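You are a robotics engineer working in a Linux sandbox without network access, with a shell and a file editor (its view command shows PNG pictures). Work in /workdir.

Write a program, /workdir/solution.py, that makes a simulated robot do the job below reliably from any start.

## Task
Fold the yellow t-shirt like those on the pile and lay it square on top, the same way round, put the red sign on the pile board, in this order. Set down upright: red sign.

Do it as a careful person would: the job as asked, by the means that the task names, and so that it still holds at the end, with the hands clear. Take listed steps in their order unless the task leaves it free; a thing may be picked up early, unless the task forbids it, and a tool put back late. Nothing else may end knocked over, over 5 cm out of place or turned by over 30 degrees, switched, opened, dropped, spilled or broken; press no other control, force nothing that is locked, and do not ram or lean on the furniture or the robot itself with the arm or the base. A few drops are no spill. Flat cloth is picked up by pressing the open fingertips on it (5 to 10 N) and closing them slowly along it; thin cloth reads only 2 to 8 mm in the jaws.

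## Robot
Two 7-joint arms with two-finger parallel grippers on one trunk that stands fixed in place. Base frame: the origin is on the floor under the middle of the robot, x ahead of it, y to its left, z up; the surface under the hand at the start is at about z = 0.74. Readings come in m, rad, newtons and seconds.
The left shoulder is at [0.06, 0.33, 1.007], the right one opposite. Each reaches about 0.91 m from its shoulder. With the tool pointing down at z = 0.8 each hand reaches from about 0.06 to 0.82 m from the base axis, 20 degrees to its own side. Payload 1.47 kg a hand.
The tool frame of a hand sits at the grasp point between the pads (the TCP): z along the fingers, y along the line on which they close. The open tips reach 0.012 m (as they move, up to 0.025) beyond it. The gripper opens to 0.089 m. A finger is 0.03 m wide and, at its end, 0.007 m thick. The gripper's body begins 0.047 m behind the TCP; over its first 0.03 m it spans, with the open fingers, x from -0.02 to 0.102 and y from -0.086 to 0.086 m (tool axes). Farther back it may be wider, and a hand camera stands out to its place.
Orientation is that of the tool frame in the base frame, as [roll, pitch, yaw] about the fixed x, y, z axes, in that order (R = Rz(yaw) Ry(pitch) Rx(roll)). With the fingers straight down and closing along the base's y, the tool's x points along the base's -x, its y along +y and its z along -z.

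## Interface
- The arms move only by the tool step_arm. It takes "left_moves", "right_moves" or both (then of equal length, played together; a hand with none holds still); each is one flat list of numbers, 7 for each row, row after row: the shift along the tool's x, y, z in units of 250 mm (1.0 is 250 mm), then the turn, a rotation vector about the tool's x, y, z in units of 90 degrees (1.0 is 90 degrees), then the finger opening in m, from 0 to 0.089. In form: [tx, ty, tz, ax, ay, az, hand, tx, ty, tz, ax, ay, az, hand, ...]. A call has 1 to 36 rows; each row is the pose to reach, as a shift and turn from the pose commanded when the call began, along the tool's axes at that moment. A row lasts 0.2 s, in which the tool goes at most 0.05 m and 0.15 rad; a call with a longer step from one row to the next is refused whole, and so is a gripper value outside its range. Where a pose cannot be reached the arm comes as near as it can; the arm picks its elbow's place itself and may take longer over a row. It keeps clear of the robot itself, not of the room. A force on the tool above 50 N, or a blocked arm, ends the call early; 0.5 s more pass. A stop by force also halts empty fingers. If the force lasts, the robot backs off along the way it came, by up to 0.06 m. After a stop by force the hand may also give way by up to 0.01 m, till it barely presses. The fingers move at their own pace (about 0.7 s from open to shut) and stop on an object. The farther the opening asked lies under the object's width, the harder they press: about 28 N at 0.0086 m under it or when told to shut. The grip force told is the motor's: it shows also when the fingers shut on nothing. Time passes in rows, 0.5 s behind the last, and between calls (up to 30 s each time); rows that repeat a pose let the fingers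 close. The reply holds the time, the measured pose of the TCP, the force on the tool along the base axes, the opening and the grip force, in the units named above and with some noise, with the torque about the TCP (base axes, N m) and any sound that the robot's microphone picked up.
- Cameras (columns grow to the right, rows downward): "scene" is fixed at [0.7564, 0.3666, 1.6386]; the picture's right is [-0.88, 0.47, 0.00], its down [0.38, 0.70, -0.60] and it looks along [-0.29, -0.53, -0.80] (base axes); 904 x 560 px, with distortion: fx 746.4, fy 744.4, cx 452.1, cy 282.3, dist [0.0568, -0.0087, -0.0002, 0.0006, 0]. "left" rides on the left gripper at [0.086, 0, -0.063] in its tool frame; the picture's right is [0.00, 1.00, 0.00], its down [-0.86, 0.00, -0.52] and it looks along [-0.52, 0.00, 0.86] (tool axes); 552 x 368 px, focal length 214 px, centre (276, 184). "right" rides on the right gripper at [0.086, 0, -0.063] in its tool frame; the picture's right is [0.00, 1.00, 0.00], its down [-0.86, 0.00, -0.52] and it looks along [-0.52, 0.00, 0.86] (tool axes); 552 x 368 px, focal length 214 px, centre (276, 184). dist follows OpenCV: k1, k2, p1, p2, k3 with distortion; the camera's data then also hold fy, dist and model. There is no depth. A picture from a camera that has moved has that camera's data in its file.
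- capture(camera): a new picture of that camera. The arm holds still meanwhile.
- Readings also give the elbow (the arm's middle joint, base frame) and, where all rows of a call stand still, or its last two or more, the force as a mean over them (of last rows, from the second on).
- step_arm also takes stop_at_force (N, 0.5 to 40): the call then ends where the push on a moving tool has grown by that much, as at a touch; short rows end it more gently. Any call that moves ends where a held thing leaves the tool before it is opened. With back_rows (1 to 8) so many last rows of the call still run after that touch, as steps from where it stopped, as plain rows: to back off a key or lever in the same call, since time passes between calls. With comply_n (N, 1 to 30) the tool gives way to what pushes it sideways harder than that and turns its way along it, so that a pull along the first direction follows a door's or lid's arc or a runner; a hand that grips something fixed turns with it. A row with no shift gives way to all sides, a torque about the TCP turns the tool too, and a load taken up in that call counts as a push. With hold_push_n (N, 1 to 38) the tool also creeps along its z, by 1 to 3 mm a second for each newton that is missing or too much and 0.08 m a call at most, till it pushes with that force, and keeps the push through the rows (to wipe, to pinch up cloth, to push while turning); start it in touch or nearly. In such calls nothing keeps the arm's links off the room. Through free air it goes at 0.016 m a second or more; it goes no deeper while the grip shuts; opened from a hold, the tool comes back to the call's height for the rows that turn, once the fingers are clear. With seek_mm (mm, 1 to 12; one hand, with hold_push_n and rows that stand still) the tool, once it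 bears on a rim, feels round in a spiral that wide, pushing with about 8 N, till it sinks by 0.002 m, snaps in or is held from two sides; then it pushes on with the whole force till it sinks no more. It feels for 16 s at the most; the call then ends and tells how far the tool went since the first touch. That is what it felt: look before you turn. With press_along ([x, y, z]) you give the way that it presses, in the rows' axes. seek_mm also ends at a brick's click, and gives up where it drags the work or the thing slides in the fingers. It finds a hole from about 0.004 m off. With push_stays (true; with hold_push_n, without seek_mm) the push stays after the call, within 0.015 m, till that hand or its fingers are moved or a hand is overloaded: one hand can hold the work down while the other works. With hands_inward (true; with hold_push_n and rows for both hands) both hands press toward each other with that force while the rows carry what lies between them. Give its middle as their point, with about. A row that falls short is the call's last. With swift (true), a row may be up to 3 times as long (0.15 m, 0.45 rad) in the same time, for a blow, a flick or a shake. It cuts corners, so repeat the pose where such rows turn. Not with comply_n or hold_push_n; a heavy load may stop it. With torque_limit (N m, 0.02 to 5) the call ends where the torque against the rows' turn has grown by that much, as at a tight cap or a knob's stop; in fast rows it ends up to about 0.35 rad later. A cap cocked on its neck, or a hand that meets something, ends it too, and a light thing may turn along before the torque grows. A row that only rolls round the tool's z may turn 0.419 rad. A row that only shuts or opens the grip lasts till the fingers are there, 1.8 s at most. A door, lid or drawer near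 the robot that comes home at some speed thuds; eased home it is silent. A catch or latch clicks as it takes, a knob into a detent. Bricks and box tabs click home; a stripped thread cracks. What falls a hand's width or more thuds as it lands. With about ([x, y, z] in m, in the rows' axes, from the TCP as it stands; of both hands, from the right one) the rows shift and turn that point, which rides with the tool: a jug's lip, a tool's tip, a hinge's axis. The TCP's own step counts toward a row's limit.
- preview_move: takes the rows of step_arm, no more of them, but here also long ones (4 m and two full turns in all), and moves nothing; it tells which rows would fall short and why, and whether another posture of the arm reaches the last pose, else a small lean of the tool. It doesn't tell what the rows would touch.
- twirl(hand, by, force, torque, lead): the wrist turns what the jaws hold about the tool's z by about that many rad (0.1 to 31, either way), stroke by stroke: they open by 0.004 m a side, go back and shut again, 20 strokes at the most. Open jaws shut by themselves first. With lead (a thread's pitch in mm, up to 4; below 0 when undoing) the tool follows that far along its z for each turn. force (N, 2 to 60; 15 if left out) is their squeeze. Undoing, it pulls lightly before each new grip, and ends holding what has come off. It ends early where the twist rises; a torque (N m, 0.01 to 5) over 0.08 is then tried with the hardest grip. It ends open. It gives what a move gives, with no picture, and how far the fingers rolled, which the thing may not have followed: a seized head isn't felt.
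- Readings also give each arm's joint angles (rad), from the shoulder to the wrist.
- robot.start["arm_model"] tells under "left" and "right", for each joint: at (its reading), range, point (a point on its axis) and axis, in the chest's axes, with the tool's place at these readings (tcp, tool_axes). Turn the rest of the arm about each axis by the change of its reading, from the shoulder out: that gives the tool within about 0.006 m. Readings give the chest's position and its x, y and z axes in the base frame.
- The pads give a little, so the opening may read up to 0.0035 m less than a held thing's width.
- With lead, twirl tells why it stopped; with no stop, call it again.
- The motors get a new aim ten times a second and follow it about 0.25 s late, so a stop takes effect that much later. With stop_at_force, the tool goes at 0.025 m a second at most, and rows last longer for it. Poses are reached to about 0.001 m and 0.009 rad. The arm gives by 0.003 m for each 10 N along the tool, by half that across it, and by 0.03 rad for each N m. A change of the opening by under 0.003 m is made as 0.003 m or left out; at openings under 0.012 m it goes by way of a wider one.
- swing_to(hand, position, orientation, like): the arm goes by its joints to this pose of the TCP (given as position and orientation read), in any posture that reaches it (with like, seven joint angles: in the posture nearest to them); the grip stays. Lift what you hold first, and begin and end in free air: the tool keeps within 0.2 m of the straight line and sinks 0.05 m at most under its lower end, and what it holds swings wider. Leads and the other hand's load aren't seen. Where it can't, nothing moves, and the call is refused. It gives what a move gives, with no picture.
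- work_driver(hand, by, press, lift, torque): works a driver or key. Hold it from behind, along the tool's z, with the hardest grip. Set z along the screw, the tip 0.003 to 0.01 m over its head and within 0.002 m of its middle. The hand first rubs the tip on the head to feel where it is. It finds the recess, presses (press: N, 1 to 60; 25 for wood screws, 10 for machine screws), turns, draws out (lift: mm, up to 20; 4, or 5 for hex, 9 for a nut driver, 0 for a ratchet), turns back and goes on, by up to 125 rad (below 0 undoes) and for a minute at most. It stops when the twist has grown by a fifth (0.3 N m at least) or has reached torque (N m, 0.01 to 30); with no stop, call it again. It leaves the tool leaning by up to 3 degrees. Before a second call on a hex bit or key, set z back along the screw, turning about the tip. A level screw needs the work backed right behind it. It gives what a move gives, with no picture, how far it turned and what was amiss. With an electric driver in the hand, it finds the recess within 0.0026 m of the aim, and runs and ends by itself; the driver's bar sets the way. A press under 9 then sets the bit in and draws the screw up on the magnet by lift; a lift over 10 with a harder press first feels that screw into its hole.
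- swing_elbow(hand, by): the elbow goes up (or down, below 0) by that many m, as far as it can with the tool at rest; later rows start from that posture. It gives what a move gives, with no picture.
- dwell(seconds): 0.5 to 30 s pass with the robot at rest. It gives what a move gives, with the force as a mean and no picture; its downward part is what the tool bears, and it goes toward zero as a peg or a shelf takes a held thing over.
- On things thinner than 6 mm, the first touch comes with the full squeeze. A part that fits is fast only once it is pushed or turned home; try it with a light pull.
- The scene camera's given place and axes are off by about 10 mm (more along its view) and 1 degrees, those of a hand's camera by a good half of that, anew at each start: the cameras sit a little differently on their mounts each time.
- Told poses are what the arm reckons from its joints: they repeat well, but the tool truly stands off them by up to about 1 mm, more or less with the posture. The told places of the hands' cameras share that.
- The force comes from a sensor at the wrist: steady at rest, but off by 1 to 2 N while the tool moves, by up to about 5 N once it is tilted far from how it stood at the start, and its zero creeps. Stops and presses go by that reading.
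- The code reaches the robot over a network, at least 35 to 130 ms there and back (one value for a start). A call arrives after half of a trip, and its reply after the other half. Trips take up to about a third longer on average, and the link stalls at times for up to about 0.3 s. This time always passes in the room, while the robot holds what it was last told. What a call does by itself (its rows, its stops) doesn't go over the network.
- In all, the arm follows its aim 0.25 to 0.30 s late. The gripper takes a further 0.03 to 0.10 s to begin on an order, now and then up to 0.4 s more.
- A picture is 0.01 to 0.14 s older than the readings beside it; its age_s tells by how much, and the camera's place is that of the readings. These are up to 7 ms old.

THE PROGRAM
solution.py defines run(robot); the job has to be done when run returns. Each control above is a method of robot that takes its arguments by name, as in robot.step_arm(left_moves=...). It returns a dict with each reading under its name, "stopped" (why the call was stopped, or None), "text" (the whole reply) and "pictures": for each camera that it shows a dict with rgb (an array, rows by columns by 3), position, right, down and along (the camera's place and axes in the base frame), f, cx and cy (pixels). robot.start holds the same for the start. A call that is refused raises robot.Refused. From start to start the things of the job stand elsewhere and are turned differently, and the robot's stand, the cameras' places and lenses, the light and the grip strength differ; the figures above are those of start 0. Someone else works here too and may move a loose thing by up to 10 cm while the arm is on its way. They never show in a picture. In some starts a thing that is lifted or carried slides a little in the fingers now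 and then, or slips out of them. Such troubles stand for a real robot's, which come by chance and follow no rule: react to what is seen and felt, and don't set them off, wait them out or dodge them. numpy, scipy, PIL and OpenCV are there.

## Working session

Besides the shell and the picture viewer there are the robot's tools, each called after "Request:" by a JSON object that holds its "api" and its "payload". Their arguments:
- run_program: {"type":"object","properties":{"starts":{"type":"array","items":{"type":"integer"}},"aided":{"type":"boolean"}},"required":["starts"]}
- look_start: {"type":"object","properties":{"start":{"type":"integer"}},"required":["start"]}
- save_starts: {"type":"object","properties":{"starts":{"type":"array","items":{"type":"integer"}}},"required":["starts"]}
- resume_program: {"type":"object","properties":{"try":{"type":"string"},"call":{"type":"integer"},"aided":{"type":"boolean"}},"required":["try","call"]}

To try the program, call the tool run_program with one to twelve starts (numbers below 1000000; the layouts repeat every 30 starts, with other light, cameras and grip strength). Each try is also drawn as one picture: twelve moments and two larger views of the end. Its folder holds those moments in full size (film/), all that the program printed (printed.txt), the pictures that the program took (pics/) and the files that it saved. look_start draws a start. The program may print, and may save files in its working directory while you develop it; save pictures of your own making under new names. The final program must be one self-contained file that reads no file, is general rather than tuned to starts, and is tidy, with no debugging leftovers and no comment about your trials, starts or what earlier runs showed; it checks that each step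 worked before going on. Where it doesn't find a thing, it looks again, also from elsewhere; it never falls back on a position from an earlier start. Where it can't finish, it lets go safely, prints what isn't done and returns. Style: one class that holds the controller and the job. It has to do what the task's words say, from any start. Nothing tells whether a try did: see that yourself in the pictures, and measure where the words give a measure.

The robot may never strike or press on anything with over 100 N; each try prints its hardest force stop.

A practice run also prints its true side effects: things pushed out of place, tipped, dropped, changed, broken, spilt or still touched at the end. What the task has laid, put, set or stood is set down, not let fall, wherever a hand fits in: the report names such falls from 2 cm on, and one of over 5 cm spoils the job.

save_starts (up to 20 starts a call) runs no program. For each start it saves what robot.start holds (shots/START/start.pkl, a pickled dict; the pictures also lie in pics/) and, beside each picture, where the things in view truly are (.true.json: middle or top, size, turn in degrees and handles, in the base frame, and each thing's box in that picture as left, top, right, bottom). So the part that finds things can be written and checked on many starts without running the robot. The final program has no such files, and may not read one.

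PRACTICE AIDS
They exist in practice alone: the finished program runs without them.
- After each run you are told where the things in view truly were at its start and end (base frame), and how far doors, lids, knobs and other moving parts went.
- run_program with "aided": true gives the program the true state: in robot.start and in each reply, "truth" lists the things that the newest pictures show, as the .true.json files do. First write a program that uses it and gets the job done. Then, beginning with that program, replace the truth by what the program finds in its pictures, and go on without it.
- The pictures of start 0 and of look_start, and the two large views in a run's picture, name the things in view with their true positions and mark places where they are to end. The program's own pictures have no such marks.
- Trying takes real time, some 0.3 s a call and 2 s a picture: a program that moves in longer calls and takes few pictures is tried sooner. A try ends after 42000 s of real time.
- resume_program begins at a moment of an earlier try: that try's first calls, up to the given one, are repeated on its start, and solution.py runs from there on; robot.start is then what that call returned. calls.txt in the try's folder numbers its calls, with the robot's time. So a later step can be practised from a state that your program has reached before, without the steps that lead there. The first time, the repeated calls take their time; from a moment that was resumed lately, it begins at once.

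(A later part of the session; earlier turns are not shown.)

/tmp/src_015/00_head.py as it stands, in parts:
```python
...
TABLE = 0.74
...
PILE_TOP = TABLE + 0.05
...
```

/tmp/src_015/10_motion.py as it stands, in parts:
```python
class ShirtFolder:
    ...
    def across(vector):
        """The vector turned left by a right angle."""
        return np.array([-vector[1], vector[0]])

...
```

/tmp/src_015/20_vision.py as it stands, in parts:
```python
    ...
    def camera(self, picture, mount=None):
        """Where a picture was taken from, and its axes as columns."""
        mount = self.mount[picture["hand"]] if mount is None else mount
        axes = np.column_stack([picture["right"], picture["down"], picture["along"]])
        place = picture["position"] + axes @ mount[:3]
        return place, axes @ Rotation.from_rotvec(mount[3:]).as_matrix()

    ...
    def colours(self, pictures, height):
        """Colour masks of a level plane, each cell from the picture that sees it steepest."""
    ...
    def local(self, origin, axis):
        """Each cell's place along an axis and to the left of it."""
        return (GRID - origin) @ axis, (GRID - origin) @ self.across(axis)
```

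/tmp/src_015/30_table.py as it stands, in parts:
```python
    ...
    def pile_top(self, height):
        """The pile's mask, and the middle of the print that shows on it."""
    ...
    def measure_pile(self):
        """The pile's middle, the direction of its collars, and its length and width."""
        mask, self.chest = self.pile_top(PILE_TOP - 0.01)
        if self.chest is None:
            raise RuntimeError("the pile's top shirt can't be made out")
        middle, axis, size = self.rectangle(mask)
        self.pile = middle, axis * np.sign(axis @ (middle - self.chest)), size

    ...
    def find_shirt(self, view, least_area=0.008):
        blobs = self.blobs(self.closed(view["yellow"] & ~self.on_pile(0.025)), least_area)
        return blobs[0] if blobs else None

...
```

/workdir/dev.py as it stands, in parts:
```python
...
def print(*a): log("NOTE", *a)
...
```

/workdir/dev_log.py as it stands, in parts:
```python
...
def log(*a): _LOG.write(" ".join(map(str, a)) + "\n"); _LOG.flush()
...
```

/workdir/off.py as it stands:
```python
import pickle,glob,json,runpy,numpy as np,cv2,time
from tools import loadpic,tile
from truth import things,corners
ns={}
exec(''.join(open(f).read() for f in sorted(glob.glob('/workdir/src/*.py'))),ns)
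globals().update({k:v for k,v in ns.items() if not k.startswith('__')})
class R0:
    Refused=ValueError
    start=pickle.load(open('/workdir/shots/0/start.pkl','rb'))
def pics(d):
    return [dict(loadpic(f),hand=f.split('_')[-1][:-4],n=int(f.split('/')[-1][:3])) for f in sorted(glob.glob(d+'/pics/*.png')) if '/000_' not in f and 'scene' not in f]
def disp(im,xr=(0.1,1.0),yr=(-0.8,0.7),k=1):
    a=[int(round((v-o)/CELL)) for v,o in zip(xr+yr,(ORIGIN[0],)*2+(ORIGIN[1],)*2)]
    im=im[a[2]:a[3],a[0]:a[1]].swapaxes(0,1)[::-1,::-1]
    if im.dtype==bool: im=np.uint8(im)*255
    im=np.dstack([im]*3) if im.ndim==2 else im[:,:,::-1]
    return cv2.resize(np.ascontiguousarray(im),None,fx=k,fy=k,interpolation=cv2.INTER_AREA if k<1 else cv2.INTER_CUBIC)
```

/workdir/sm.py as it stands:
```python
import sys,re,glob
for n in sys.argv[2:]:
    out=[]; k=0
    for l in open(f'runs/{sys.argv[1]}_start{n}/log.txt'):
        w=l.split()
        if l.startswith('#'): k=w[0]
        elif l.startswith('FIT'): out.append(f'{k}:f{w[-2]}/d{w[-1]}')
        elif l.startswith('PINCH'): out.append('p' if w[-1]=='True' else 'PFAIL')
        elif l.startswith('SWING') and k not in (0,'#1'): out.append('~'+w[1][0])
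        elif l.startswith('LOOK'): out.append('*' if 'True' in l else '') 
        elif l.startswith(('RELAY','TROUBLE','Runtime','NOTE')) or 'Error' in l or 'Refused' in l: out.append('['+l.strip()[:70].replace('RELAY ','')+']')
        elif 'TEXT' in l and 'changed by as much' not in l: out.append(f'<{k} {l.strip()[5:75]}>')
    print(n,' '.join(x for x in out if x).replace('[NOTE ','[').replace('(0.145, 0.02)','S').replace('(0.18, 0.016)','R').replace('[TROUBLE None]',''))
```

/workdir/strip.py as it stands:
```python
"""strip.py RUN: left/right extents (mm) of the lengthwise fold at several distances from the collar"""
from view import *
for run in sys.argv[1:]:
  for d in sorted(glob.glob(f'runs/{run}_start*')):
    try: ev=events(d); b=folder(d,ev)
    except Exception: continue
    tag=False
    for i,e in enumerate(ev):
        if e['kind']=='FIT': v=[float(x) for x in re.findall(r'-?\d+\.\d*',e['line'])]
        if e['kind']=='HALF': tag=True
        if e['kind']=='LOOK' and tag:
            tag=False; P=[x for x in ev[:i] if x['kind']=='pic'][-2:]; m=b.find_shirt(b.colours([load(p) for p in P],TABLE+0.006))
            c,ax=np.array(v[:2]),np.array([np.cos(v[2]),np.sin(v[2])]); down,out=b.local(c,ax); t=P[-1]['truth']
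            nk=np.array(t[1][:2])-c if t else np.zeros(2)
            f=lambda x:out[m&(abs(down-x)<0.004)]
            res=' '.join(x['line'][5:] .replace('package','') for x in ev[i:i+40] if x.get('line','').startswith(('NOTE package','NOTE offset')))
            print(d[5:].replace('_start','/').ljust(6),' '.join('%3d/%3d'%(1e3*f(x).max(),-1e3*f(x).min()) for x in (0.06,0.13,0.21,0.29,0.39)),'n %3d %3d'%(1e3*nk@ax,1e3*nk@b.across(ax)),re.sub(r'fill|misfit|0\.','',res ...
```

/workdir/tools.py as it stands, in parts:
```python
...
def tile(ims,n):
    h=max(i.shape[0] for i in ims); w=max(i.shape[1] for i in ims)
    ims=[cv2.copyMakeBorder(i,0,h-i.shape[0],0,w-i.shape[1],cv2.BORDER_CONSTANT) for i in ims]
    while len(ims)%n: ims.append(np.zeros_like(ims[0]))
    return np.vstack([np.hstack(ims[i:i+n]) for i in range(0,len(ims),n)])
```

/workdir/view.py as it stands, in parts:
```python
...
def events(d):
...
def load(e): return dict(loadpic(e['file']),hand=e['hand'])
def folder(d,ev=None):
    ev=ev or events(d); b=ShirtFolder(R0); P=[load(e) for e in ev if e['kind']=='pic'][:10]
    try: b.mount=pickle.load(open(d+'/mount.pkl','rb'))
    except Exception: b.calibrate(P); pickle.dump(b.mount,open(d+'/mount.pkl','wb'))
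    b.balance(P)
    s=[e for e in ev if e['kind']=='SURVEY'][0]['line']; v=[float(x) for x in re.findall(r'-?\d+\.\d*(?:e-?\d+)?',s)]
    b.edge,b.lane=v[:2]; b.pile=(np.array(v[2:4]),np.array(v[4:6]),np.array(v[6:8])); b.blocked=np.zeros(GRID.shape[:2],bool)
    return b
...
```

```bash
cd /workdir && python sm.py 015 2010 2022 2018 2017 2024 2027 2011 2012 2013 2020 2021 2039 | cut -c1-1400; python piles.py 015; python strip.py 015
```

```text
2010 #33:f3.77/d0.759 p p p #55:f1.136/d1.195 p p ~l p * #80:f0.252/d0.114 p p * #96:f0.529/d0.035 ~r p p [aside 0.098] [shifted] * #111:f0.636/d0.032 [S] p #121:f0.069/d0.101 [R] p #131:f0.033/d0.098 p p p p p [package [0.206 0.184] fill 0.88 True] p [offset 0.009] [Done.]
2022 #33:f3.757/d1.081 p p p #56:f0.811/d0.168 p p #72:f0.558/d0.026 p p [aside -0.060] [shifted] #85:f0.544/d0.05 [S] p #95:f0.171/d0.114 p p #111:f0.551/d0.03 ~l p p [aside 0.096] [shifted] * #126:f0.647/d0.02 [S] p #136:f0.158/d0.164 p p * #152:f0.479/d0.035 p ~r p [aside 0.068] [shifted] * #166:f0.531/d0.01 [S] p #176:f0.079/d0.113 [R] p #186:f0.043/d0.09 [R] p #196:f0.017/d0.089 p p p p p [package [0.206 0.187] fill 0.93 True] p [offset 0.013] [Done.]
2018 #33:f3.797/d0.876 p p p #55:f0.699/d0.195 p p * #71:f0.418/d0.021 p p [aside -0.048] [shifted] * #84:f0.55/d0.02 [S] ~l p <#92 stopped in row 18 (right hand): the held thing left the tool; the comm> [TROUBLE the load slipped or the arm was stopped] #99:f2.477/d0.495 p p p #122:f0.643/d0.246 p p * #137:f0.563/d0.054 p p [aside -0.039] [shifted] * #150:f0.502/d0.038 [S] ~l p #162:f0.094/d0.119 [R] p #172:f0.032/d0.083 p p p p p <#217 stopped in row 3 (right hand): the held thing left the tool; the comma> [Starting over: the load slipped or the arm was stopped] [TROUBLE the load slipped or the arm was stopped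] ~r #226:f2.55/d0.527 p p p #249:f1.476/d0.074 [TROUBLE the shirt's edge isn't where it should be] ~l #256:f1.478/d0.068 p p p #279:f0.753/d0.329 ~r p p #297:f2.278/d1.0 p p ~l p #322:f0.729/d0.355 p p #338:f0.442/d0.162 p p * #354:f0.662/d0.257 p p #370:f0.759/d0.129 ~l p p #388:f0.792/d0.264 p p * #403:f0.473/d0.036 [S] p #412:f0.145/d0.059 [TROUBLE the shirt's edge isn't where it should be] #417:f0.146/d0.06 p p * #433:f0.61/d0.032 ~l p p [aside 0.079] [shifted] * #448:f0.673/d0.03 [S] ~r p #460:f0.102/d0.104 [R] p #470:f0.033/d0.095 p p p p p [package [0.217 0.181] fill 0.87 True] p [offset 0.016] [Done.]
2017 #35:f3.752/d2.0 p p p #58:f0.989/d0.099 [TROUBLE the shirt's edge isn't where it should be] #63:f0.994/d0.099 p p p #86:f1.492/d0.649 p p p #109:f1.065/d0.243 p p p #132:f1.403/d0.19 ~r p p p #157:f0.614/d0.043 [S] ~l p * #169:f0.07/d0.229 p p * #185:f0.543/d0.038 [S] p #195:f0.044/d0.221 [R] p #205:f0.031/d0.189 p p p p p [package [0.205 0.186] fill 0.87 True] p [offset 0.008] [Done.]
2024 #33:f3.811/d2.0 p p p #56:f0.856/d0.123 p p #71:f0.189/d0.117 p p * #87:f0.589/d0.045 ~l p p [aside 0.076] [shifted] * #102:f0.573/d0.036 [S] p #112:f0.08/d0.192 [R] p #122:f0.039/d0.179 p p p p p [package [0.209 0.182] fill 0.88 True] p [offset 0.007] [Done.]
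2027 #33:f3.816/d1.123 p p p #55:f0.636/d0.268 p p * #70:f0.512/d0.053 [S] ~l p #82:f0.093/d0.243 [R] p #92:f0.021/d0.219 p p p p p [package [0.215 0.187] fill 0.89 True] p [offset 0.013] <#165 stopped in row 5 (right hand): the held thing left the tool; the comma> [Done.]
2011 #33:f3.821/d2.0 p p p #56:f0.647/d0.043 [S] p #66:f0.065/d0.222 [R] p #76:f0.033/d0.209 p p p p p [package [0.209 0.192] fill 0.85 True] p [offset 0.010] [Done.]
2012 #33:f3.873/d2.0 p p p #56:f0.825/d0.287 p p #72:f0.239/d0.203 ~l p p * #90:f0.608/d0.053 [S] p #100:f0.054/d0.212 [R] p #110:f0.028/d0.21 p p p p PFAIL p [package [0.212 0.178] fill 0.90 True] p [offset 0.011] [Done.]
2013 #33:f3.828/d1.1 p p p #55:f0.819/d0.292 p p #71:f0.606/d0.039 [S] ~l p #83:f0.058/d0.139 [R] p #93:f0.03/d0.152 p p p p p [package [0.208 0.188] fill 0.89 True] ~r p [offset 0.014] [Done.]
2020 #33:f3.83/d1.128 p p p #56:f1.198/d0.33 p p p #79:f0.523/d0.033 [S] p * #89:f0.051/d0.218 p p * #104:f0.515/d0.024 ~l p p [aside 0.033] [shifted] * #118:f0.559/d0.028 [S] p #128:f0.046/d0.213 [R] p #138:f0.023/d0.222 p p p p p [package [0.214 0.19 ] fill 0.90 True] p [offset 0.015] [Done.]
2021 #33:f3.793/d2.0 p p p #56:f0.717/d0.048 p p [aside 0.053] [shifted] #69:f0.711/d0.044 [S] p #79:f0.075/d0.201 [R] p #89:f0.033/d0.184 p p p p p [package [0.213 0.192] fill 0.90 True] p [offset 0.016] [Done.]
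2039 <#27 stopped in row 10 (right hand): the held thing left the tool; the comm> ~r #56:f3.804/d1.197 p p p * #79:f0.507/d0.046 [S] ~r p #91:f0.075/d0.148 [R] p #101:f0.042/d0.151 p p p p p [package [0.209 0.189] fill 0.88 True] p [offset 0.009] [Done.]
015_start2010 star -2 -6 past far -8 near 8 left 2 right 6
015_start2011 star 0 3 past far -3 near 7 left 9 right 0
015_start2012 star 0 -6 past far -3 near 0 left 11 right 4
015_start2013 star 17 0 past far 2 near 7 left 14 right 1
015_start2017 star 8 3 past far 5 near 6 left 8 right 6
015_start2018 star 10 1 past far -4 near 6 left 2 right 16
015_start2020 star 1 -9 past far -1 near 6 left 15 right 10
015_start2021 star -10 -3 past far -3 near 11 left 16 right 9
015_start2022 star 0 -3 past far -10 near 13 left 4 right 7
015_start2024 star 2 2 past far -1 near 7 left 4 right 0
015_start2027 star 6 -1 past far 3 near 0 left -1 right 13
015_start2039 star 7 -3 past far 3 near 1 left 9 right 7
015/2010  86/ 77  86/ 85  89/ 88  76/ 85  66/ 69 n   0   0  [206 184]  88 True offset 009
015/2011 108/ 81  87/ 84  78/ 81  70/ 77  77/ 67 n   0   0  [209 192]  85 True offset 010
015/2012  83/ 90  81/ 90  71/ 84  75/ 76  85/ 58 n   0   0  [212 178]  90 True offset 011
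015/2013  90/ 89  89/ 88  86/ 81  80/ 71  90/ 54 n   0   0  [208 188]  89 True offset 014
015/2017  96/ 89  83/ 86  73/ 76  76/ 71  77/ 58 n   0   0  [205 186]  87 True offset 008
015/2018  86/ 84  87/ 91  91/ 95  86/ 89  73/ 38 n   0   0 
015/2018  72/ 73  80/ 88  77/ 94  71/ 88  84/ 65 n   0   0  [217 181]  87 True offset 016
015/2020  90/ 93  82/ 97  76/ 97  69/ 88  63/ 60 n   0   0  [214 19 ]  90 True offset 015
015/2021  86/ 89  92/ 96  87/ 96  77/ 86  77/ 62 n   0   0  [213 192]  90 True offset 016
015/2022  81/ 90  82/ 87  84/ 85  80/ 75  76/ 55 n   0   0  [206 187]  93 True offset 013
015/2024  94/ 80  83/ 82  73/ 85  70/ 79  74/ 63 n   0   0  [209 182]  88 True offset 007
015/2027  93/ 86  85/ 90  79/ 86  74/ 75  81/ 57 n   0   0  [215 187]  89 True offset 013
015/2039  99/ 84  89/ 88  71/ 88  71/ 84  75/ 76 n   0   0  [209 189]  88 True offset 009
```

View /workdir/v/a.png

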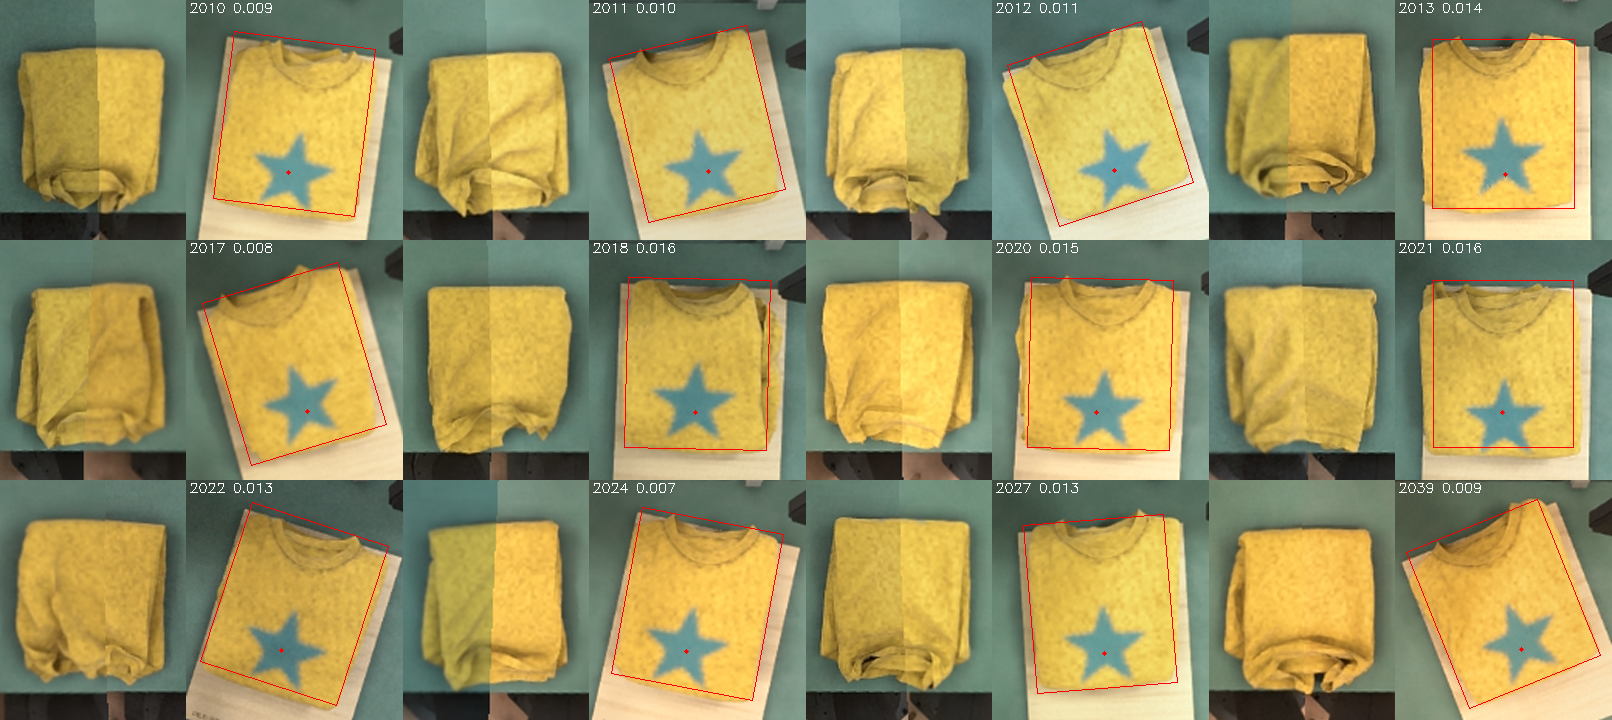

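```bash
cd /workdir && cat > meas.py <<'E'
"""meas.py RUN: result against the true pile; needs runs/RUN.txt with: start pile_x pile_y yaw neck_x neck_y mid_x mid_y"""
from view import *
run=sys.argv[1]; R=[]
for l in open(f'runs/{run}.txt'):
    n,px,py,yaw,nx,ny,mx,my=map(float,l.split()); d=f'runs/{run}_start{int(n)}'; ev=events(d); b=folder(d,ev)
    c=np.array([px,py]); a=np.radians(yaw+90); ax=np.array([np.cos(a),np.sin(a)]); ac=b.across(ax)
    i=[i for i,e in enumerate(ev) if e.get('line','').startswith('NOTE offset')][-1]
    j=[j for j,e in enumerate(ev[:i]) if e.get('line','').startswith('NOTE package')][-1]
    before=[x for x in ev[:j] if x['kind']=='pic'][-3]; b.over_pile=lambda:load(before); b.measure_pile(); m0=b.pile
    mask0,_=b.pile_top(PILE_TOP-0.01)
    p=[x for x in ev[:i] if x['kind']=='pic'][-1]; b.over_pile=lambda:load(p); mask,chest=b.pile_top(0.806)
    al,asd=b.local(c,ax); mid=mask&(np.abs(asd)<0.05); side=mask&(np.abs(al)<0.07)
    row=1e3*np.array([(m0[0]-c)@ax,(m0[0]-c)@ac,*m0[2],al[mask0].max(),al[mask0].min(),(np.array([nx,ny])-c)@ax,(np.array([nx,ny])-c)@ac,(np.array([mx,my])-c)@ax,(np.array([mx,my])-c)@ac,al[mid].min(),asd[side].max(),asd[side].min(),(b.chest-c)@ax,(chest-c)@ax]); R.append(row)
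    print(int(n),'pile seen mid %3d %3d size %3d %3d far %3d near %4d | neck %3d %3d centroid %3d %3d near %4d left %3d right %4d | star %d %d'%tuple(row),'cam',(b.camera(load(p))[0]-[*c,0]).round(3))
print('mean','pile seen mid %3d %3d size %3d %3d far %3d near %4d | neck %3d %3d centroid %3d %3d near %4d left %3d right %4d | star %d %d'%tuple(np.mean(R,0)))
E
cat > runs/015.txt <<'E'
2010 0.683 -0.316 -97 0.761 -0.341 0.663 -0.316
2022 0.736 -0.252 -106 0.821 -0.274 0.714 -0.248
2018 0.755 -0.236 -91 0.837 -0.24 0.739 -0.234
2017 0.687 -0.209 -73 0.784 -0.17 0.677 -0.211
2024 0.648 -0.318 -101 0.74 -0.335 0.634 -0.314
2027 0.684 -0.317 -85 0.782 -0.314 0.68 -0.321
2011 0.655 -0.296 -77 0.748 -0.28 0.642 -0.296
2012 0.633 -0.305 -72 0.719 -0.277 0.625 -0.307
2013 0.692 -0.25 -88 0.785 -0.24 0.684 -0.245
2020 0.687 -0.211 -92 0.783 -0.222 0.675 -0.21
2021 0.611 -0.29 -90 0.691 -0.293 0.591 -0.289
2039 0.65 -0.286 -67 0.739 -0.254 0.642 -0.29
E
python meas.py 015
```

```text
2010 pile seen mid  -3   0 size 217 183 far 105 near -112 | neck  80 -15 centroid -19  -2 near -118 left  90 right  -96 | star -65 -67 cam [-0.043 -0.003  1.112]
2022 pile seen mid  -2   1 size 215 185 far 107 near -111 | neck  87   2 centroid -22  -2 near -120 left  95 right  -99 | star -64 -64 cam [-0.047 -0.009  1.097]
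2018 pile seen mid  -1   0 size 218 182 far 108 near -110 | neck  82  -2 centroid -16   1 near -114 left  92 right -105 | star -63 -52 cam [-0.04  -0.007  1.121]
2017 pile seen mid  -1  -1 size 218 181 far 108 near -110 | neck 104   8 centroid -10   1 near -114 left  95 right  -94 | star -64 -55 cam [-0.045 -0.01   1.109]
2024 pile seen mid   0   1 size 218 185 far 108 near -110 | neck  93   0 centroid -14   1 near -115 left  95 right  -88 | star -63 -60 cam [-0.042 -0.008  1.108]
2027 pile seen mid   0   0 size 217 181 far 108 near -109 | neck  97  -5 centroid  -4  -3 near -107 left  87 right -100 | star -63 -55 cam [-0.035 -0.003  1.096]
2011 pile seen mid  -2   1 size 217 181 far 106 near -111 | neck  94  -5 centroid -12   2 near -117 left 100 right  -87 | star -66 -64 cam [-0.037 -0.004  1.115]
2012 pile seen mid   0   0 size 217 182 far 107 near -109 | neck  90   0 centroid  -8   0 near -107 left  98 right  -93 | star -63 -62 cam [-0.037 -0.01   1.099]
2013 pile seen mid   0   3 size 217 181 far 106 near -111 | neck  93   6 centroid  -7   5 near -115 left 103 right  -89 | star -65 -48 cam [-4.00e-02 -1.00e-03  1.11e+00]
2020 pile seen mid  -1   0 size 218 182 far 108 near -110 | neck  96  -7 centroid -12   0 near -114 left 104 right -100 | star -63 -61 cam [-0.035 -0.004  1.101]
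2021 pile seen mid  -3   0 size 215 179 far 104 near -110 | neck  79  -3 centroid -20   1 near -121 left 101 right  -98 | star -65 -75 cam [-0.043 -0.009  1.111]
2039 pile seen mid  -3   0 size 217 182 far 106 near -112 | neck  94  -5 centroid  -8   0 near -112 left  96 right  -96 | star -65 -57 cam [-0.043 -0.011  1.109]
mean pile seen mid  -1   0 size 217 182 far 107 near -110 | neck  91  -2 centroid -13   0 near -114 left  96 right  -95 | star -64 -60
```

View /workdir/runs/015_start2010/film.png

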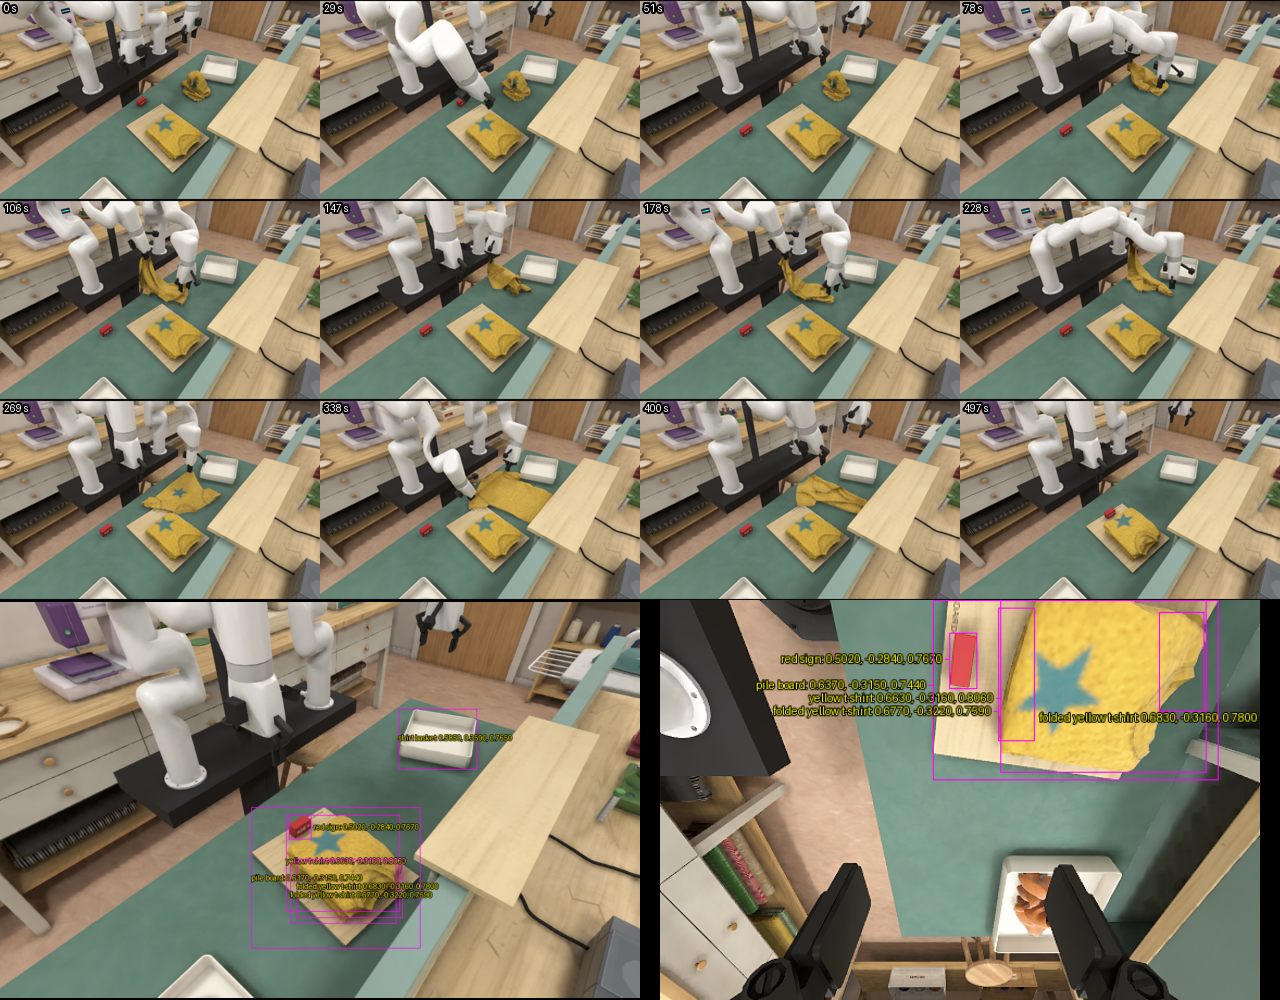

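```bash
cd /workdir && cat > a.py <<'E'
from view import *
ims=[]
for n in sys.argv[2:]:
    d=f'runs/{sys.argv[1]}_start{n}'; ev=events(d)
    i=[i for i,e in enumerate(ev) if e.get('line','').startswith('NOTE offset')][-1]
    p=[x for x in ev[:i] if x['kind']=='pic'][-1]; im=cv2.imread(p['file'])[0:260,160:420]
    im=cv2.resize(im,None,fx=1.7,fy=1.7,interpolation=cv2.INTER_CUBIC); cv2.putText(im,n,(3,14),0,0.5,(0,0,255),1); ims.append(im)
    f=cv2.imread(sorted(glob.glob(d+'/film/*.png'))[-1]); hsv=cv2.cvtColor(f,cv2.COLOR_BGR2HSV); m=(hsv[...,0]>18)&(hsv[...,0]<32)&(hsv[...,1]>150)
    k,lab,st,cen=cv2.connectedComponentsWithStats(np.uint8(m)); x,y=cen[1+st[1:,4].argmax()].astype(int); r=f.shape[0]//5
    ims.append(cv2.resize(f[max(y-r,0):y+r,max(x-r,0):x+r],(442,442),interpolation=cv2.INTER_CUBIC))
cv2.imwrite('v/a.png',tile(ims,4))
E
python a.py 015 2018 2010 2021 2020
```

```text
(no output)
```

View /workdir/v/a.png

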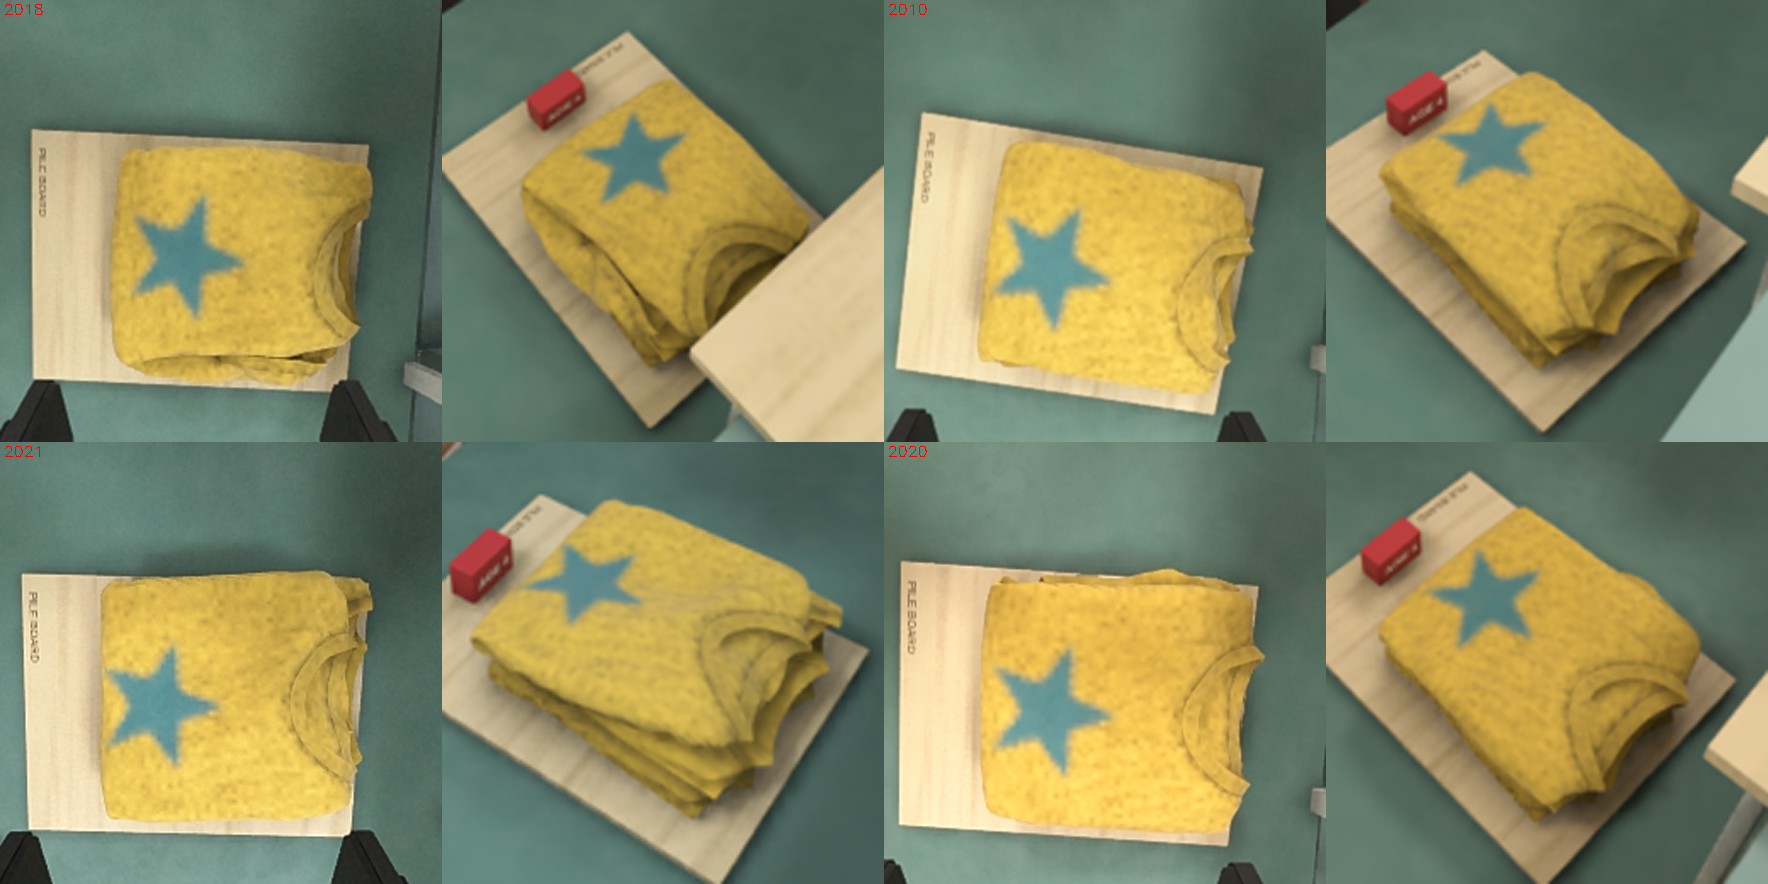

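```bash
cd /workdir && cat > b.py <<'E'
from view import *
def prof(b,mask,c,ax):
    al,asd=b.local(c,ax); al,asd=al[mask],asd[mask]; out=[]
    for u,v in ((al,asd),(al,-asd),(asd,-al),(asd,al)):
        e=np.array([v[np.abs(u-s)<0.002].max() for s in np.arange(u.min()+0.02,u.max()-0.02,0.002)])
        out.append(1e3*(v.max()-np.median(e)))
    return '%2d %2d %2d %2d'%tuple(out)
for run in sys.argv[1:]:
  for d in sorted(glob.glob(f'runs/{run}_start*')):
    try: ev=events(d); b=folder(d,ev)
    except Exception: continue
    for i,e in enumerate(ev):
        if e['kind']=='FIT': v=[float(x) for x in re.findall(r'-?\d+\.\d*',e['line'])]
        if e.get('line','').startswith('NOTE package'): pk=[x for x in ev[:i] if x['kind']=='pic'][-2:]; j=i
        if not e.get('line','').startswith('NOTE offset'): continue
        before=[x for x in ev[:j] if x['kind']=='pic'][-3]; b.over_pile=lambda:load(before); b.measure_pile()
        p=[x for x in ev[:i] if x['kind']=='pic'][-1]; b.over_pile=lambda:load(p); mask,chest=b.pile_top(PILE_TOP+0.008)
        m=b.find_shirt(b.colours([load(x) for x in pk],TABLE+0.012))
        print(d[5:],e['line'][5:],'| table L R collar crease',prof(b,m,np.array(v[:2]),np.array([np.cos(v[2]),np.sin(v[2])])),'| pile L R crease collar',prof(b,mask,*b.pile[:2]))
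E
python b.py 015 014 013
```

```text
015_start2010 offset 0.009 | table L R collar crease  5  6 10  2 | pile L R crease collar  7  2  1  9
015_start2011 offset 0.010 | table L R collar crease 13  1 12  2 | pile L R crease collar  7  3  2  8
015_start2012 offset 0.011 | table L R collar crease  4  1 10  1 | pile L R crease collar  8  3  5  6
015_start2013 offset 0.014 | table L R collar crease  4  3  7  1 | pile L R crease collar  4  1  4 10
015_start2017 offset 0.008 | table L R collar crease  6  3  5  4 | pile L R crease collar  6  9  3 11
015_start2018 offset 0.016 | table L R collar crease  2  4 23  2 | pile L R crease collar  1  3  2 10
015_start2020 offset 0.015 | table L R collar crease  3  2 10  2 | pile L R crease collar  5  2  1  9
015_start2021 offset 0.016 | table L R collar crease  1  3 10  1 | pile L R crease collar  4  2  4 12
015_start2022 offset 0.013 | table L R collar crease  3  0  8  1 | pile L R crease collar  4  2  1  6
015_start2024 offset 0.007 | table L R collar crease  8  4  6  1 | pile L R crease collar  4  2  1 12
015_start2027 offset 0.013 | table L R collar crease  4  1 11  1 | pile L R crease collar  2  9  2 13
015_start2039 offset 0.009 | table L R collar crease  7  2  9  1 | pile L R crease collar  9  6  1 14
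014_start1026 offset 0.020 | table L R collar crease  1  2  7  2 | pile L R crease collar  4  2  1 14
014_start1026 offset 0.010 | table L R collar crease  5  4  7  2 | pile L R crease collar 12  5  1  8
014_start1028 offset 0.013 | table L R collar crease  3  2  9  1 | pile L R crease collar  5  8  1  8
014_start1032 offset 0.023 | table L R collar crease  3  4  9  6 | pile L R crease collar  5  5  3  7
014_start1038 offset 0.006 | table L R collar crease  7  3  3  3 | pile L R crease collar  1  9  1  6
014_start1039 offset 0.012 | table L R collar crease  0  2  5  0 | pile L R crease collar  3  3  4 11
014_start1040 offset 0.013 | table L R collar crease 11  2  4  1 | pile L R crease collar  5  5  2 11
014_start1042 offset 0.014 | table L R collar crease  3  4  7  3 | pile L R crease collar  6 12  3  6
014_start1044 offset 0.013 | table L R collar crease  4  2 10  1 | pile L R crease collar  2  8  1  4
014_start1045 offset 0.013 | table L R collar crease  6  5 15  1 | pile L R crease collar  9  5  3  9
014_start1047 offset 0.022 | table L R collar crease  9  3 13  2 | pile L R crease collar  3 16  1  6
014_start1047 offset 0.007 | table L R collar crease  7  3 12  1 | pile L R crease collar  7  7  2  6
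013_start15 offset 0.014 | table L R collar crease  3  2 11  1 | pile L R crease collar  5  3  2  9
013_start16 offset 0.016 | table L R collar crease  2  3 10  2 | pile L R crease collar  7  4  3 10
013_start18 offset 0.023 | table L R collar crease  8 14 14  1 | pile L R crease collar  2  7  3 13
013_start21 offset 0.013 | table L R collar crease  5  2  4  1 | pile L R crease collar  6  6  5 10
013_start23 offset 0.016 | table L R collar crease  1  2  8  6 | pile L R crease collar  4  8  2  8
013_start26 offset 0.013 | table L R collar crease  6  3 12  2 | pile L R crease collar  3  7  2 14
013_start27 offset 0.008 | table L R collar crease  4  3 14  1 | pile L R crease collar  3  9  1 11
013_start28 offset 0.010 | table L R collar crease  4  3  2  1 | pile L R crease collar  4 10  0 12
013_start9 offset 0.015 | table L R collar crease 15  1  4  0 | pile L R crease collar  5  7  1  9
```

```bash
cd /workdir && grep -h -B4 -A8 "held thing left" runs/015_start2018/log.txt | cut -c1-260 | head -50; for n in 2027 2039; do echo == $n; grep -B2 -A14 "held thing left" runs/015_start$n/log.txt | cut -c1-170; done
```

```text
PINCH {'left': [0.569, 0.223, 0.391, 0.92], 'right': [0.76, 0.026, 0.942, 0.336]} True
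#90 t=221.7 real=46 n=16 | l [0.681, 0.212, 1.216] w=0.0025 g=19.4 f=[-0.1, 0.4, -0.5] q=[-0.1, 0.3, 0.2, 1.1, 0.3, 1.4, -1.5] | r [0.681, -0.068, 1.217] w=0.0009 g=15.1 f=[-0.2, 0.1, 0.2] q=[0.1, 0.5, 0.4, 0.9, 0.1, 1.3, -1.2]
#91 t=223.1 real=13 n=2 | l [0.682, 0.226, 1.22] w=0.0025 g=19.1 f=[0.2, -0.4, -0.6] q=[-0.1, 0.3, 0.2, 1.1, 0.3, 1.4, -1.5] | r [0.682, -0.087, 1.221] w=0.0009 g=14.6 f=[0.0, 0.9, -0.2] q=[0.0, 0.5, 0.4, 0.9, 0.1, 1.3, -1.2]
#92 t=227.4 real=49 n=24 | l [0.61, 0.226, 0.936] w=0.0025 g=18.9 f=[0.3, 0.3, -0.6] q=[-0.2, 0.2, 0.3, 2.1, 0.6, 0.7, -1.9] | r [0.609, -0.086, 0.936] w=0.0 g=7.6 f=[-0.3, -0.1, 0.3] q=[-0.2, 0.3, 0.6, 2.0, 0.4, 0.5, -1.5]
      TEXT stopped in row 18 (right hand): the held thing left the tool; the commanded pose is now the measured one
TROUBLE the load slipped or the arm was stopped
#93 t=229.8 real=29 n=8 | r [0.55, -0.31, 1.055] w=0.0887 g=0.1 f=[-0.3, 0.1, -0.2] q=[-0.3, 0.0, 0.4, 1.8, -0.0, 1.4, -1.5]
#94 t=234.5 real=57 n=20 | l [0.549, 0.07, 0.816] w=0.0025 g=19.2 f=[-0.1, 0.0, 0.9] q=[0.2, 0.5, 0.4, 1.9, -0.2, 0.8, -0.9]
#95 t=236.5 real=23 n=5 | l [0.55, 0.07, 0.936] w=0.0295 g=0.0 f=[-0.3, 0.0, -0.3] q=[0.1, 0.3, 0.4, 1.7, -0.1, 1.1, -1.0]
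#96 t=239.0 real=10 n=9 | l [0.551, 0.449, 1.056] w=0.0887 g=0.0 f=[-0.1, -0.3, 0.2] q=[-0.3, 0.1, 0.1, 1.7, -0.0, 1.4, -1.8]
#97 t=241.4 real=2 n=5 | l [0.611, 0.25, 1.063] w=0.0887 g=0.1 f=[-0.1, 0.1, 0.0] q=[-0.2, 0.3, 0.2, 1.5, 0.3, 1.4, -1.6] | r [0.61, -0.108, 1.063] w=0.0887 g=0.1 f=[-0.4, 0.1, 0.4] q=[-0.1, 0.4, 0.5, 1.4, 0.2, 1.3, -1.3]
#98 pic left
#99 pic right
--
#215 t=537.5 real=8 n=2 | l [0.815, 0.126, 0.777] w=0.04 g=0.1 f=[-0.1, 0.9, -0.1] q=[0.0, 1.1, 0.3, 1.2, 0.5, 0.4, -1.2] | r [0.811, 0.005, 0.776] w=0.0397 g=0.1 f=[-0.2, 0.3, 0.5] q=[0.1, 1.3, 0.6, 1.0, -0.5, 0.3, -0.2]
#216 t=540.0 real=16 n=9 | l [0.808, 0.107, 0.772] w=0.0025 g=11.7 f=[-0.4, 2.3, 6.0] q=[0.1, 1.1, 0.3, 1.2, 0.5, 0.4, -1.2] | r [0.805, 0.025, 0.772] w=0.0012 g=27.8 f=[-0.7, -1.1, 5.1] q=[0.1, 1.3, 0.6, 1.0, -0.5, 0.3, -0.2]
PINCH {'left': [0.802, 0.11, 0.756, 0.655], 'right': [0.8, 0.022, 0.655, -0.756]} True
#217 t=541.5 real=11 n=14 | l [0.757, 0.109, 0.839] w=0.0025 g=11.5 f=[-0.3, 0.9, -0.3] q=[0.0, 0.8, 0.3, 1.5, 0.5, 0.4, -1.1] | r [0.754, 0.024, 0.842] w=0.0 g=22.9 f=[-0.7, 0.0, 0.4] q=[0.0, 1.0, 0.6, 1.3, -0.5, 0.3, -0.1]
      TEXT stopped in row 3 (right hand): the held thing left the tool; the commanded pose is now the measured one
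NOTE Starting over: the load slipped or the arm was stopped
TROUBLE the load slipped or the arm was stopped
#218 t=545.6 real=24 n=15 | r [0.55, -0.309, 1.055] w=0.0887 g=0.0 f=[-0.7, 0.0, 0.4] q=[-1.0, 0.1, 1.1, 1.7, -0.1, 1.4, -1.5]
#219 t=546.4 real=5 n=1 | r [0.55, -0.31, 1.055] w=0.0887 g=0.0 f=[-0.8, -0.1, 0.2] q=[-1.0, 0.1, 1.1, 1.7, -0.1, 1.4, -1.5]
SWING right
#220 t=548.5 real=13 n=0 | r [0.42, -0.3, 1.105] w=0.0887 g=0.0 f=[-0.6, -0.1, 0.2] q=[0.1, -0.4, -0.0, 2.0, -0.0, 1.5, -1.5]
#221 t=554.2 real=35 n=25 | l [0.55, 0.07, 0.816] w=0.0025 g=11.6 f=[-0.7, -0.1, 0.5] q=[0.3, 0.5, 0.2, 1.9, -0.1, 0.8, -1.0]
#222 t=556.8 real=16 n=5 | l [0.55, 0.07, 0.935] w=0.0304 g=0.1 f=[-0.5, 0.1, 0.6] q=[0.3, 0.3, 0.2, 1.7, -0.1, 1.1, -1.0]
== 2027
#164 t=373.4 real=1 n=2 | r [0.41, -0.38, 0.779] w=0.026 g=28.0 f=[-0.6, -0.3, 0.6] q=[-0.2, 0.0, 0.1, 2.7, 0.0, 0.5, -1.7]
#165 t=374.8 real=2 n=14 | r [0.4, -0.345, 0.807] w=0.0 g=21.1 f=[-0.4, -0.3, 0.1] q=[-0.2, -0.1, 0.1, 2.7, 0.0, 0.6, -1.7]
      TEXT stopped in row 5 (right hand): the held thing left the tool; the commanded pose is now the measured one
#166 t=377.6 real=2 n=7 | r [0.399, -0.345, 0.916] w=0.0888 g=0.1 f=[-0.6, -0.1, 0.2] q=[-0.1, -0.4, 0.1, 2.6, 0.0, 0.9, -1.7]
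#167 pic right
#168 t=379.6 real=1 n=6 | r [0.644, -0.378, 1.011] w=0.0888 g=0.1 f=[0.6, -0.1, 0.5] q=[-0.2, 0.5, -0.0, 1.3, 0.4, 1.5, -1.9]
#169 pic right
#170 t=380.5 real=1 n=1 | l [0.5, 0.424, 1.055] w=0.0872 g=0.1 f=[0.4, 0.6, 0.2] q=[-0.0, -0.1, -0.2, 1.9, -0.0, 1.3, -1.8] | r [0.644, -0.378, 1.011] w=0.0888 g=0.0 f=[0
#171 t=382.3 real=1 n=5 | r [0.46, -0.366, 1.024] w=0.0888 g=0.0 f=[0.2, 0.0, 0.4] q=[-0.2, -0.2, -0.0, 2.1, 0.3, 1.3, -1.9]
#172 pic right
#173 t=384.2 real=1 n=6 | r [0.398, -0.377, 0.835] w=0.07 g=0.1 f=[-0.5, -0.5, 0.1] q=[-0.2, -0.2, 0.1, 2.7, 0.0, 0.7, -1.7]
#174 pic right
#175 t=387.2 real=2 n=2 | r [0.398, -0.376, 0.778] w=0.07 g=0.1 f=[-0.8, -0.5, 0.4] q=[-0.2, -0.0, 0.1, 2.7, 0.0, 0.4, -1.7]
#176 t=388.8 real=1 n=2 | r [0.398, -0.377, 0.778] w=0.026 g=27.9 f=[-0.5, -0.5, 0.3] q=[-0.2, -0.0, 0.1, 2.7, 0.0, 0.4, -1.7]
#177 t=392.2 real=4 n=14 | r [0.508, -0.33, 0.807] w=0.026 g=28.1 f=[-0.9, -0.5, 0.0] q=[-0.1, 0.2, 0.1, 2.3, -0.0, 0.6, -1.6]
#178 t=394.0 real=2 n=1 | r [0.507, -0.33, 0.787] w=0.026 g=27.7 f=[-0.9, -0.4, 1.3] q=[-0.2, 0.2, 0.2, 2.3, -0.1, 0.6, -1.6]
      TEXT stopped in row 1 (right hand): the force on the tool changed by as much as was asked; the commanded pose now lies on the row's line, as far along as the tool g
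== 2039
#26 t=37.3 real=2 n=2 | r [0.346, -0.21, 0.779] w=0.0261 g=28.4 f=[-0.5, 0.1, 0.2] q=[-0.5, -0.2, 1.0, 2.8, 0.3, 0.5, -1.7]
#27 t=39.7 real=3 n=21 | r [0.348, -0.307, 0.807] w=0.0 g=21.6 f=[-0.1, -0.1, 0.2] q=[-0.5, -0.4, 0.7, 2.9, 0.4, 0.6, -1.8]
      TEXT stopped in row 10 (right hand): the held thing left the tool; the commanded pose is now the measured one
#28 t=42.0 real=2 n=7 | r [0.347, -0.307, 0.915] w=0.0888 g=0.0 f=[-0.5, 0.0, 0.0] q=[-0.5, -0.7, 0.5, 2.7, 0.4, 1.1, -1.8]
#29 pic right
#30 t=42.9 real=1 n=1 | l [0.448, 0.424, 1.055] w=0.0888 g=0.1 f=[0.1, 0.2, 0.1] q=[-0.5, -0.3, 0.2, 2.1, 0.1, 1.3, -1.9] | r [0.347, -0.307, 0.955] w=0.0888 g=0.1 f=[-0.
#31 t=44.1 real=1 n=3 | r [0.408, -0.366, 1.023] w=0.0888 g=0.0 f=[-0.4, 0.2, 0.2] q=[-0.6, -0.4, 0.3, 2.3, 0.4, 1.4, -2.0]
#32 pic right
#33 t=45.9 real=1 n=6 | r [0.343, -0.282, 0.834] w=0.07 g=0.2 f=[-0.3, 0.7, -0.4] q=[-0.5, -0.5, 0.7, 2.8, 0.5, 0.8, -1.7]
#34 pic right
#35 t=48.8 real=2 n=2 | r [0.344, -0.282, 0.78] w=0.07 g=0.0 f=[-0.2, 0.1, 0.3] q=[-0.6, -0.3, 0.8, 2.9, 0.4, 0.5, -1.6]
#36 t=50.4 real=2 n=2 | r [0.344, -0.282, 0.78] w=0.0261 g=28.1 f=[-0.2, 0.0, 0.3] q=[-0.6, -0.3, 0.8, 2.9, 0.4, 0.5, -1.6]
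#37 t=54.1 real=4 n=15 | r [0.357, -0.456, 0.806] w=0.0261 g=27.6 f=[-0.6, 0.0, -0.6] q=[-0.8, -0.2, 0.5, 2.8, 0.2, 0.5, -2.1]
#38 t=55.3 real=2 n=1 | r [0.358, -0.456, 0.8] w=0.0 g=22.7 f=[-0.8, 0.2, 1.5] q=[-0.8, -0.2, 0.5, 2.8, 0.1, 0.5, -2.1]
      TEXT stopped in row 1 (right hand): the force on the tool changed by as much as was asked; the commanded pose now lies on the row's line, as far along as the tool g
#39 t=57.7 real=2 n=7 | r [0.358, -0.456, 0.915] w=0.0888 g=0.1 f=[-0.3, -0.1, -0.1] q=[-0.8, -0.5, 0.4, 2.6, 0.2, 1.0, -2.1]
#40 pic right
```

```bash
cd /workdir && cat > b.py <<'E'
import glob,re,collections
C=collections.defaultdict(lambda:[0,0,[]])
for f in sorted(glob.glob('runs/01[1-5]_start*/log.txt')):
    L=open(f).read().split('\n')
    for i,l in enumerate(L):
        if l.startswith('PINCH') and l.endswith('True'):
            prev=[x for x in L[:i] if x.startswith('#')][-1]
            for h,w in re.findall(r'\| (\w) \[[^]]*\] w=([\d.]+)',prev):
                w=float(w); slip=False; least=w
                for x in L[i+1:i+25]:
                    m=re.search(r'\| %s \[[^]]*\] w=([\d.]+)'%h,x)
                    if m:
                        if float(m[1])>0.015: break
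                        least=min(least,float(m[1]))
                k=w if w<0.0026 else 0.003
                C[k][0]+=1
                if least<0.0014: C[k][1]+=1; C[k][2].append((f[5:].split('/')[0].replace('_start','/'),prev.split()[0],least))
for k in sorted(C): print(k,*C[k])
E
python b.py
```

```text
0.001 1 1 [('014/1047', '#127', 0.0007)]
0.0012 3 3 [('011/2', '#114', 0.0012), ('015/2018', '#89', 0.0), ('015/2018', '#216', 0.0)]
0.0013 1 1 [('014/1027', '#134', 0.0008)]
0.0015 1 0 []
0.0016 6 1 [('011/2', '#114', 0.0012)]
0.0017 5 0 []
0.0019 28 0 []
0.002 54 0 []
0.0021 28 0 []
0.0022 15 0 []
0.0023 91 0 []
0.0024 151 0 []
0.0025 66 0 []
0.003 1273 5 [('013/22', '#74', 0.0), ('014/1020', '#440', 0.0), ('014/1032', '#146', 0.0), ('014/1032', '#388', 0.0), ('014/1032', '#525', 0.0)]
```

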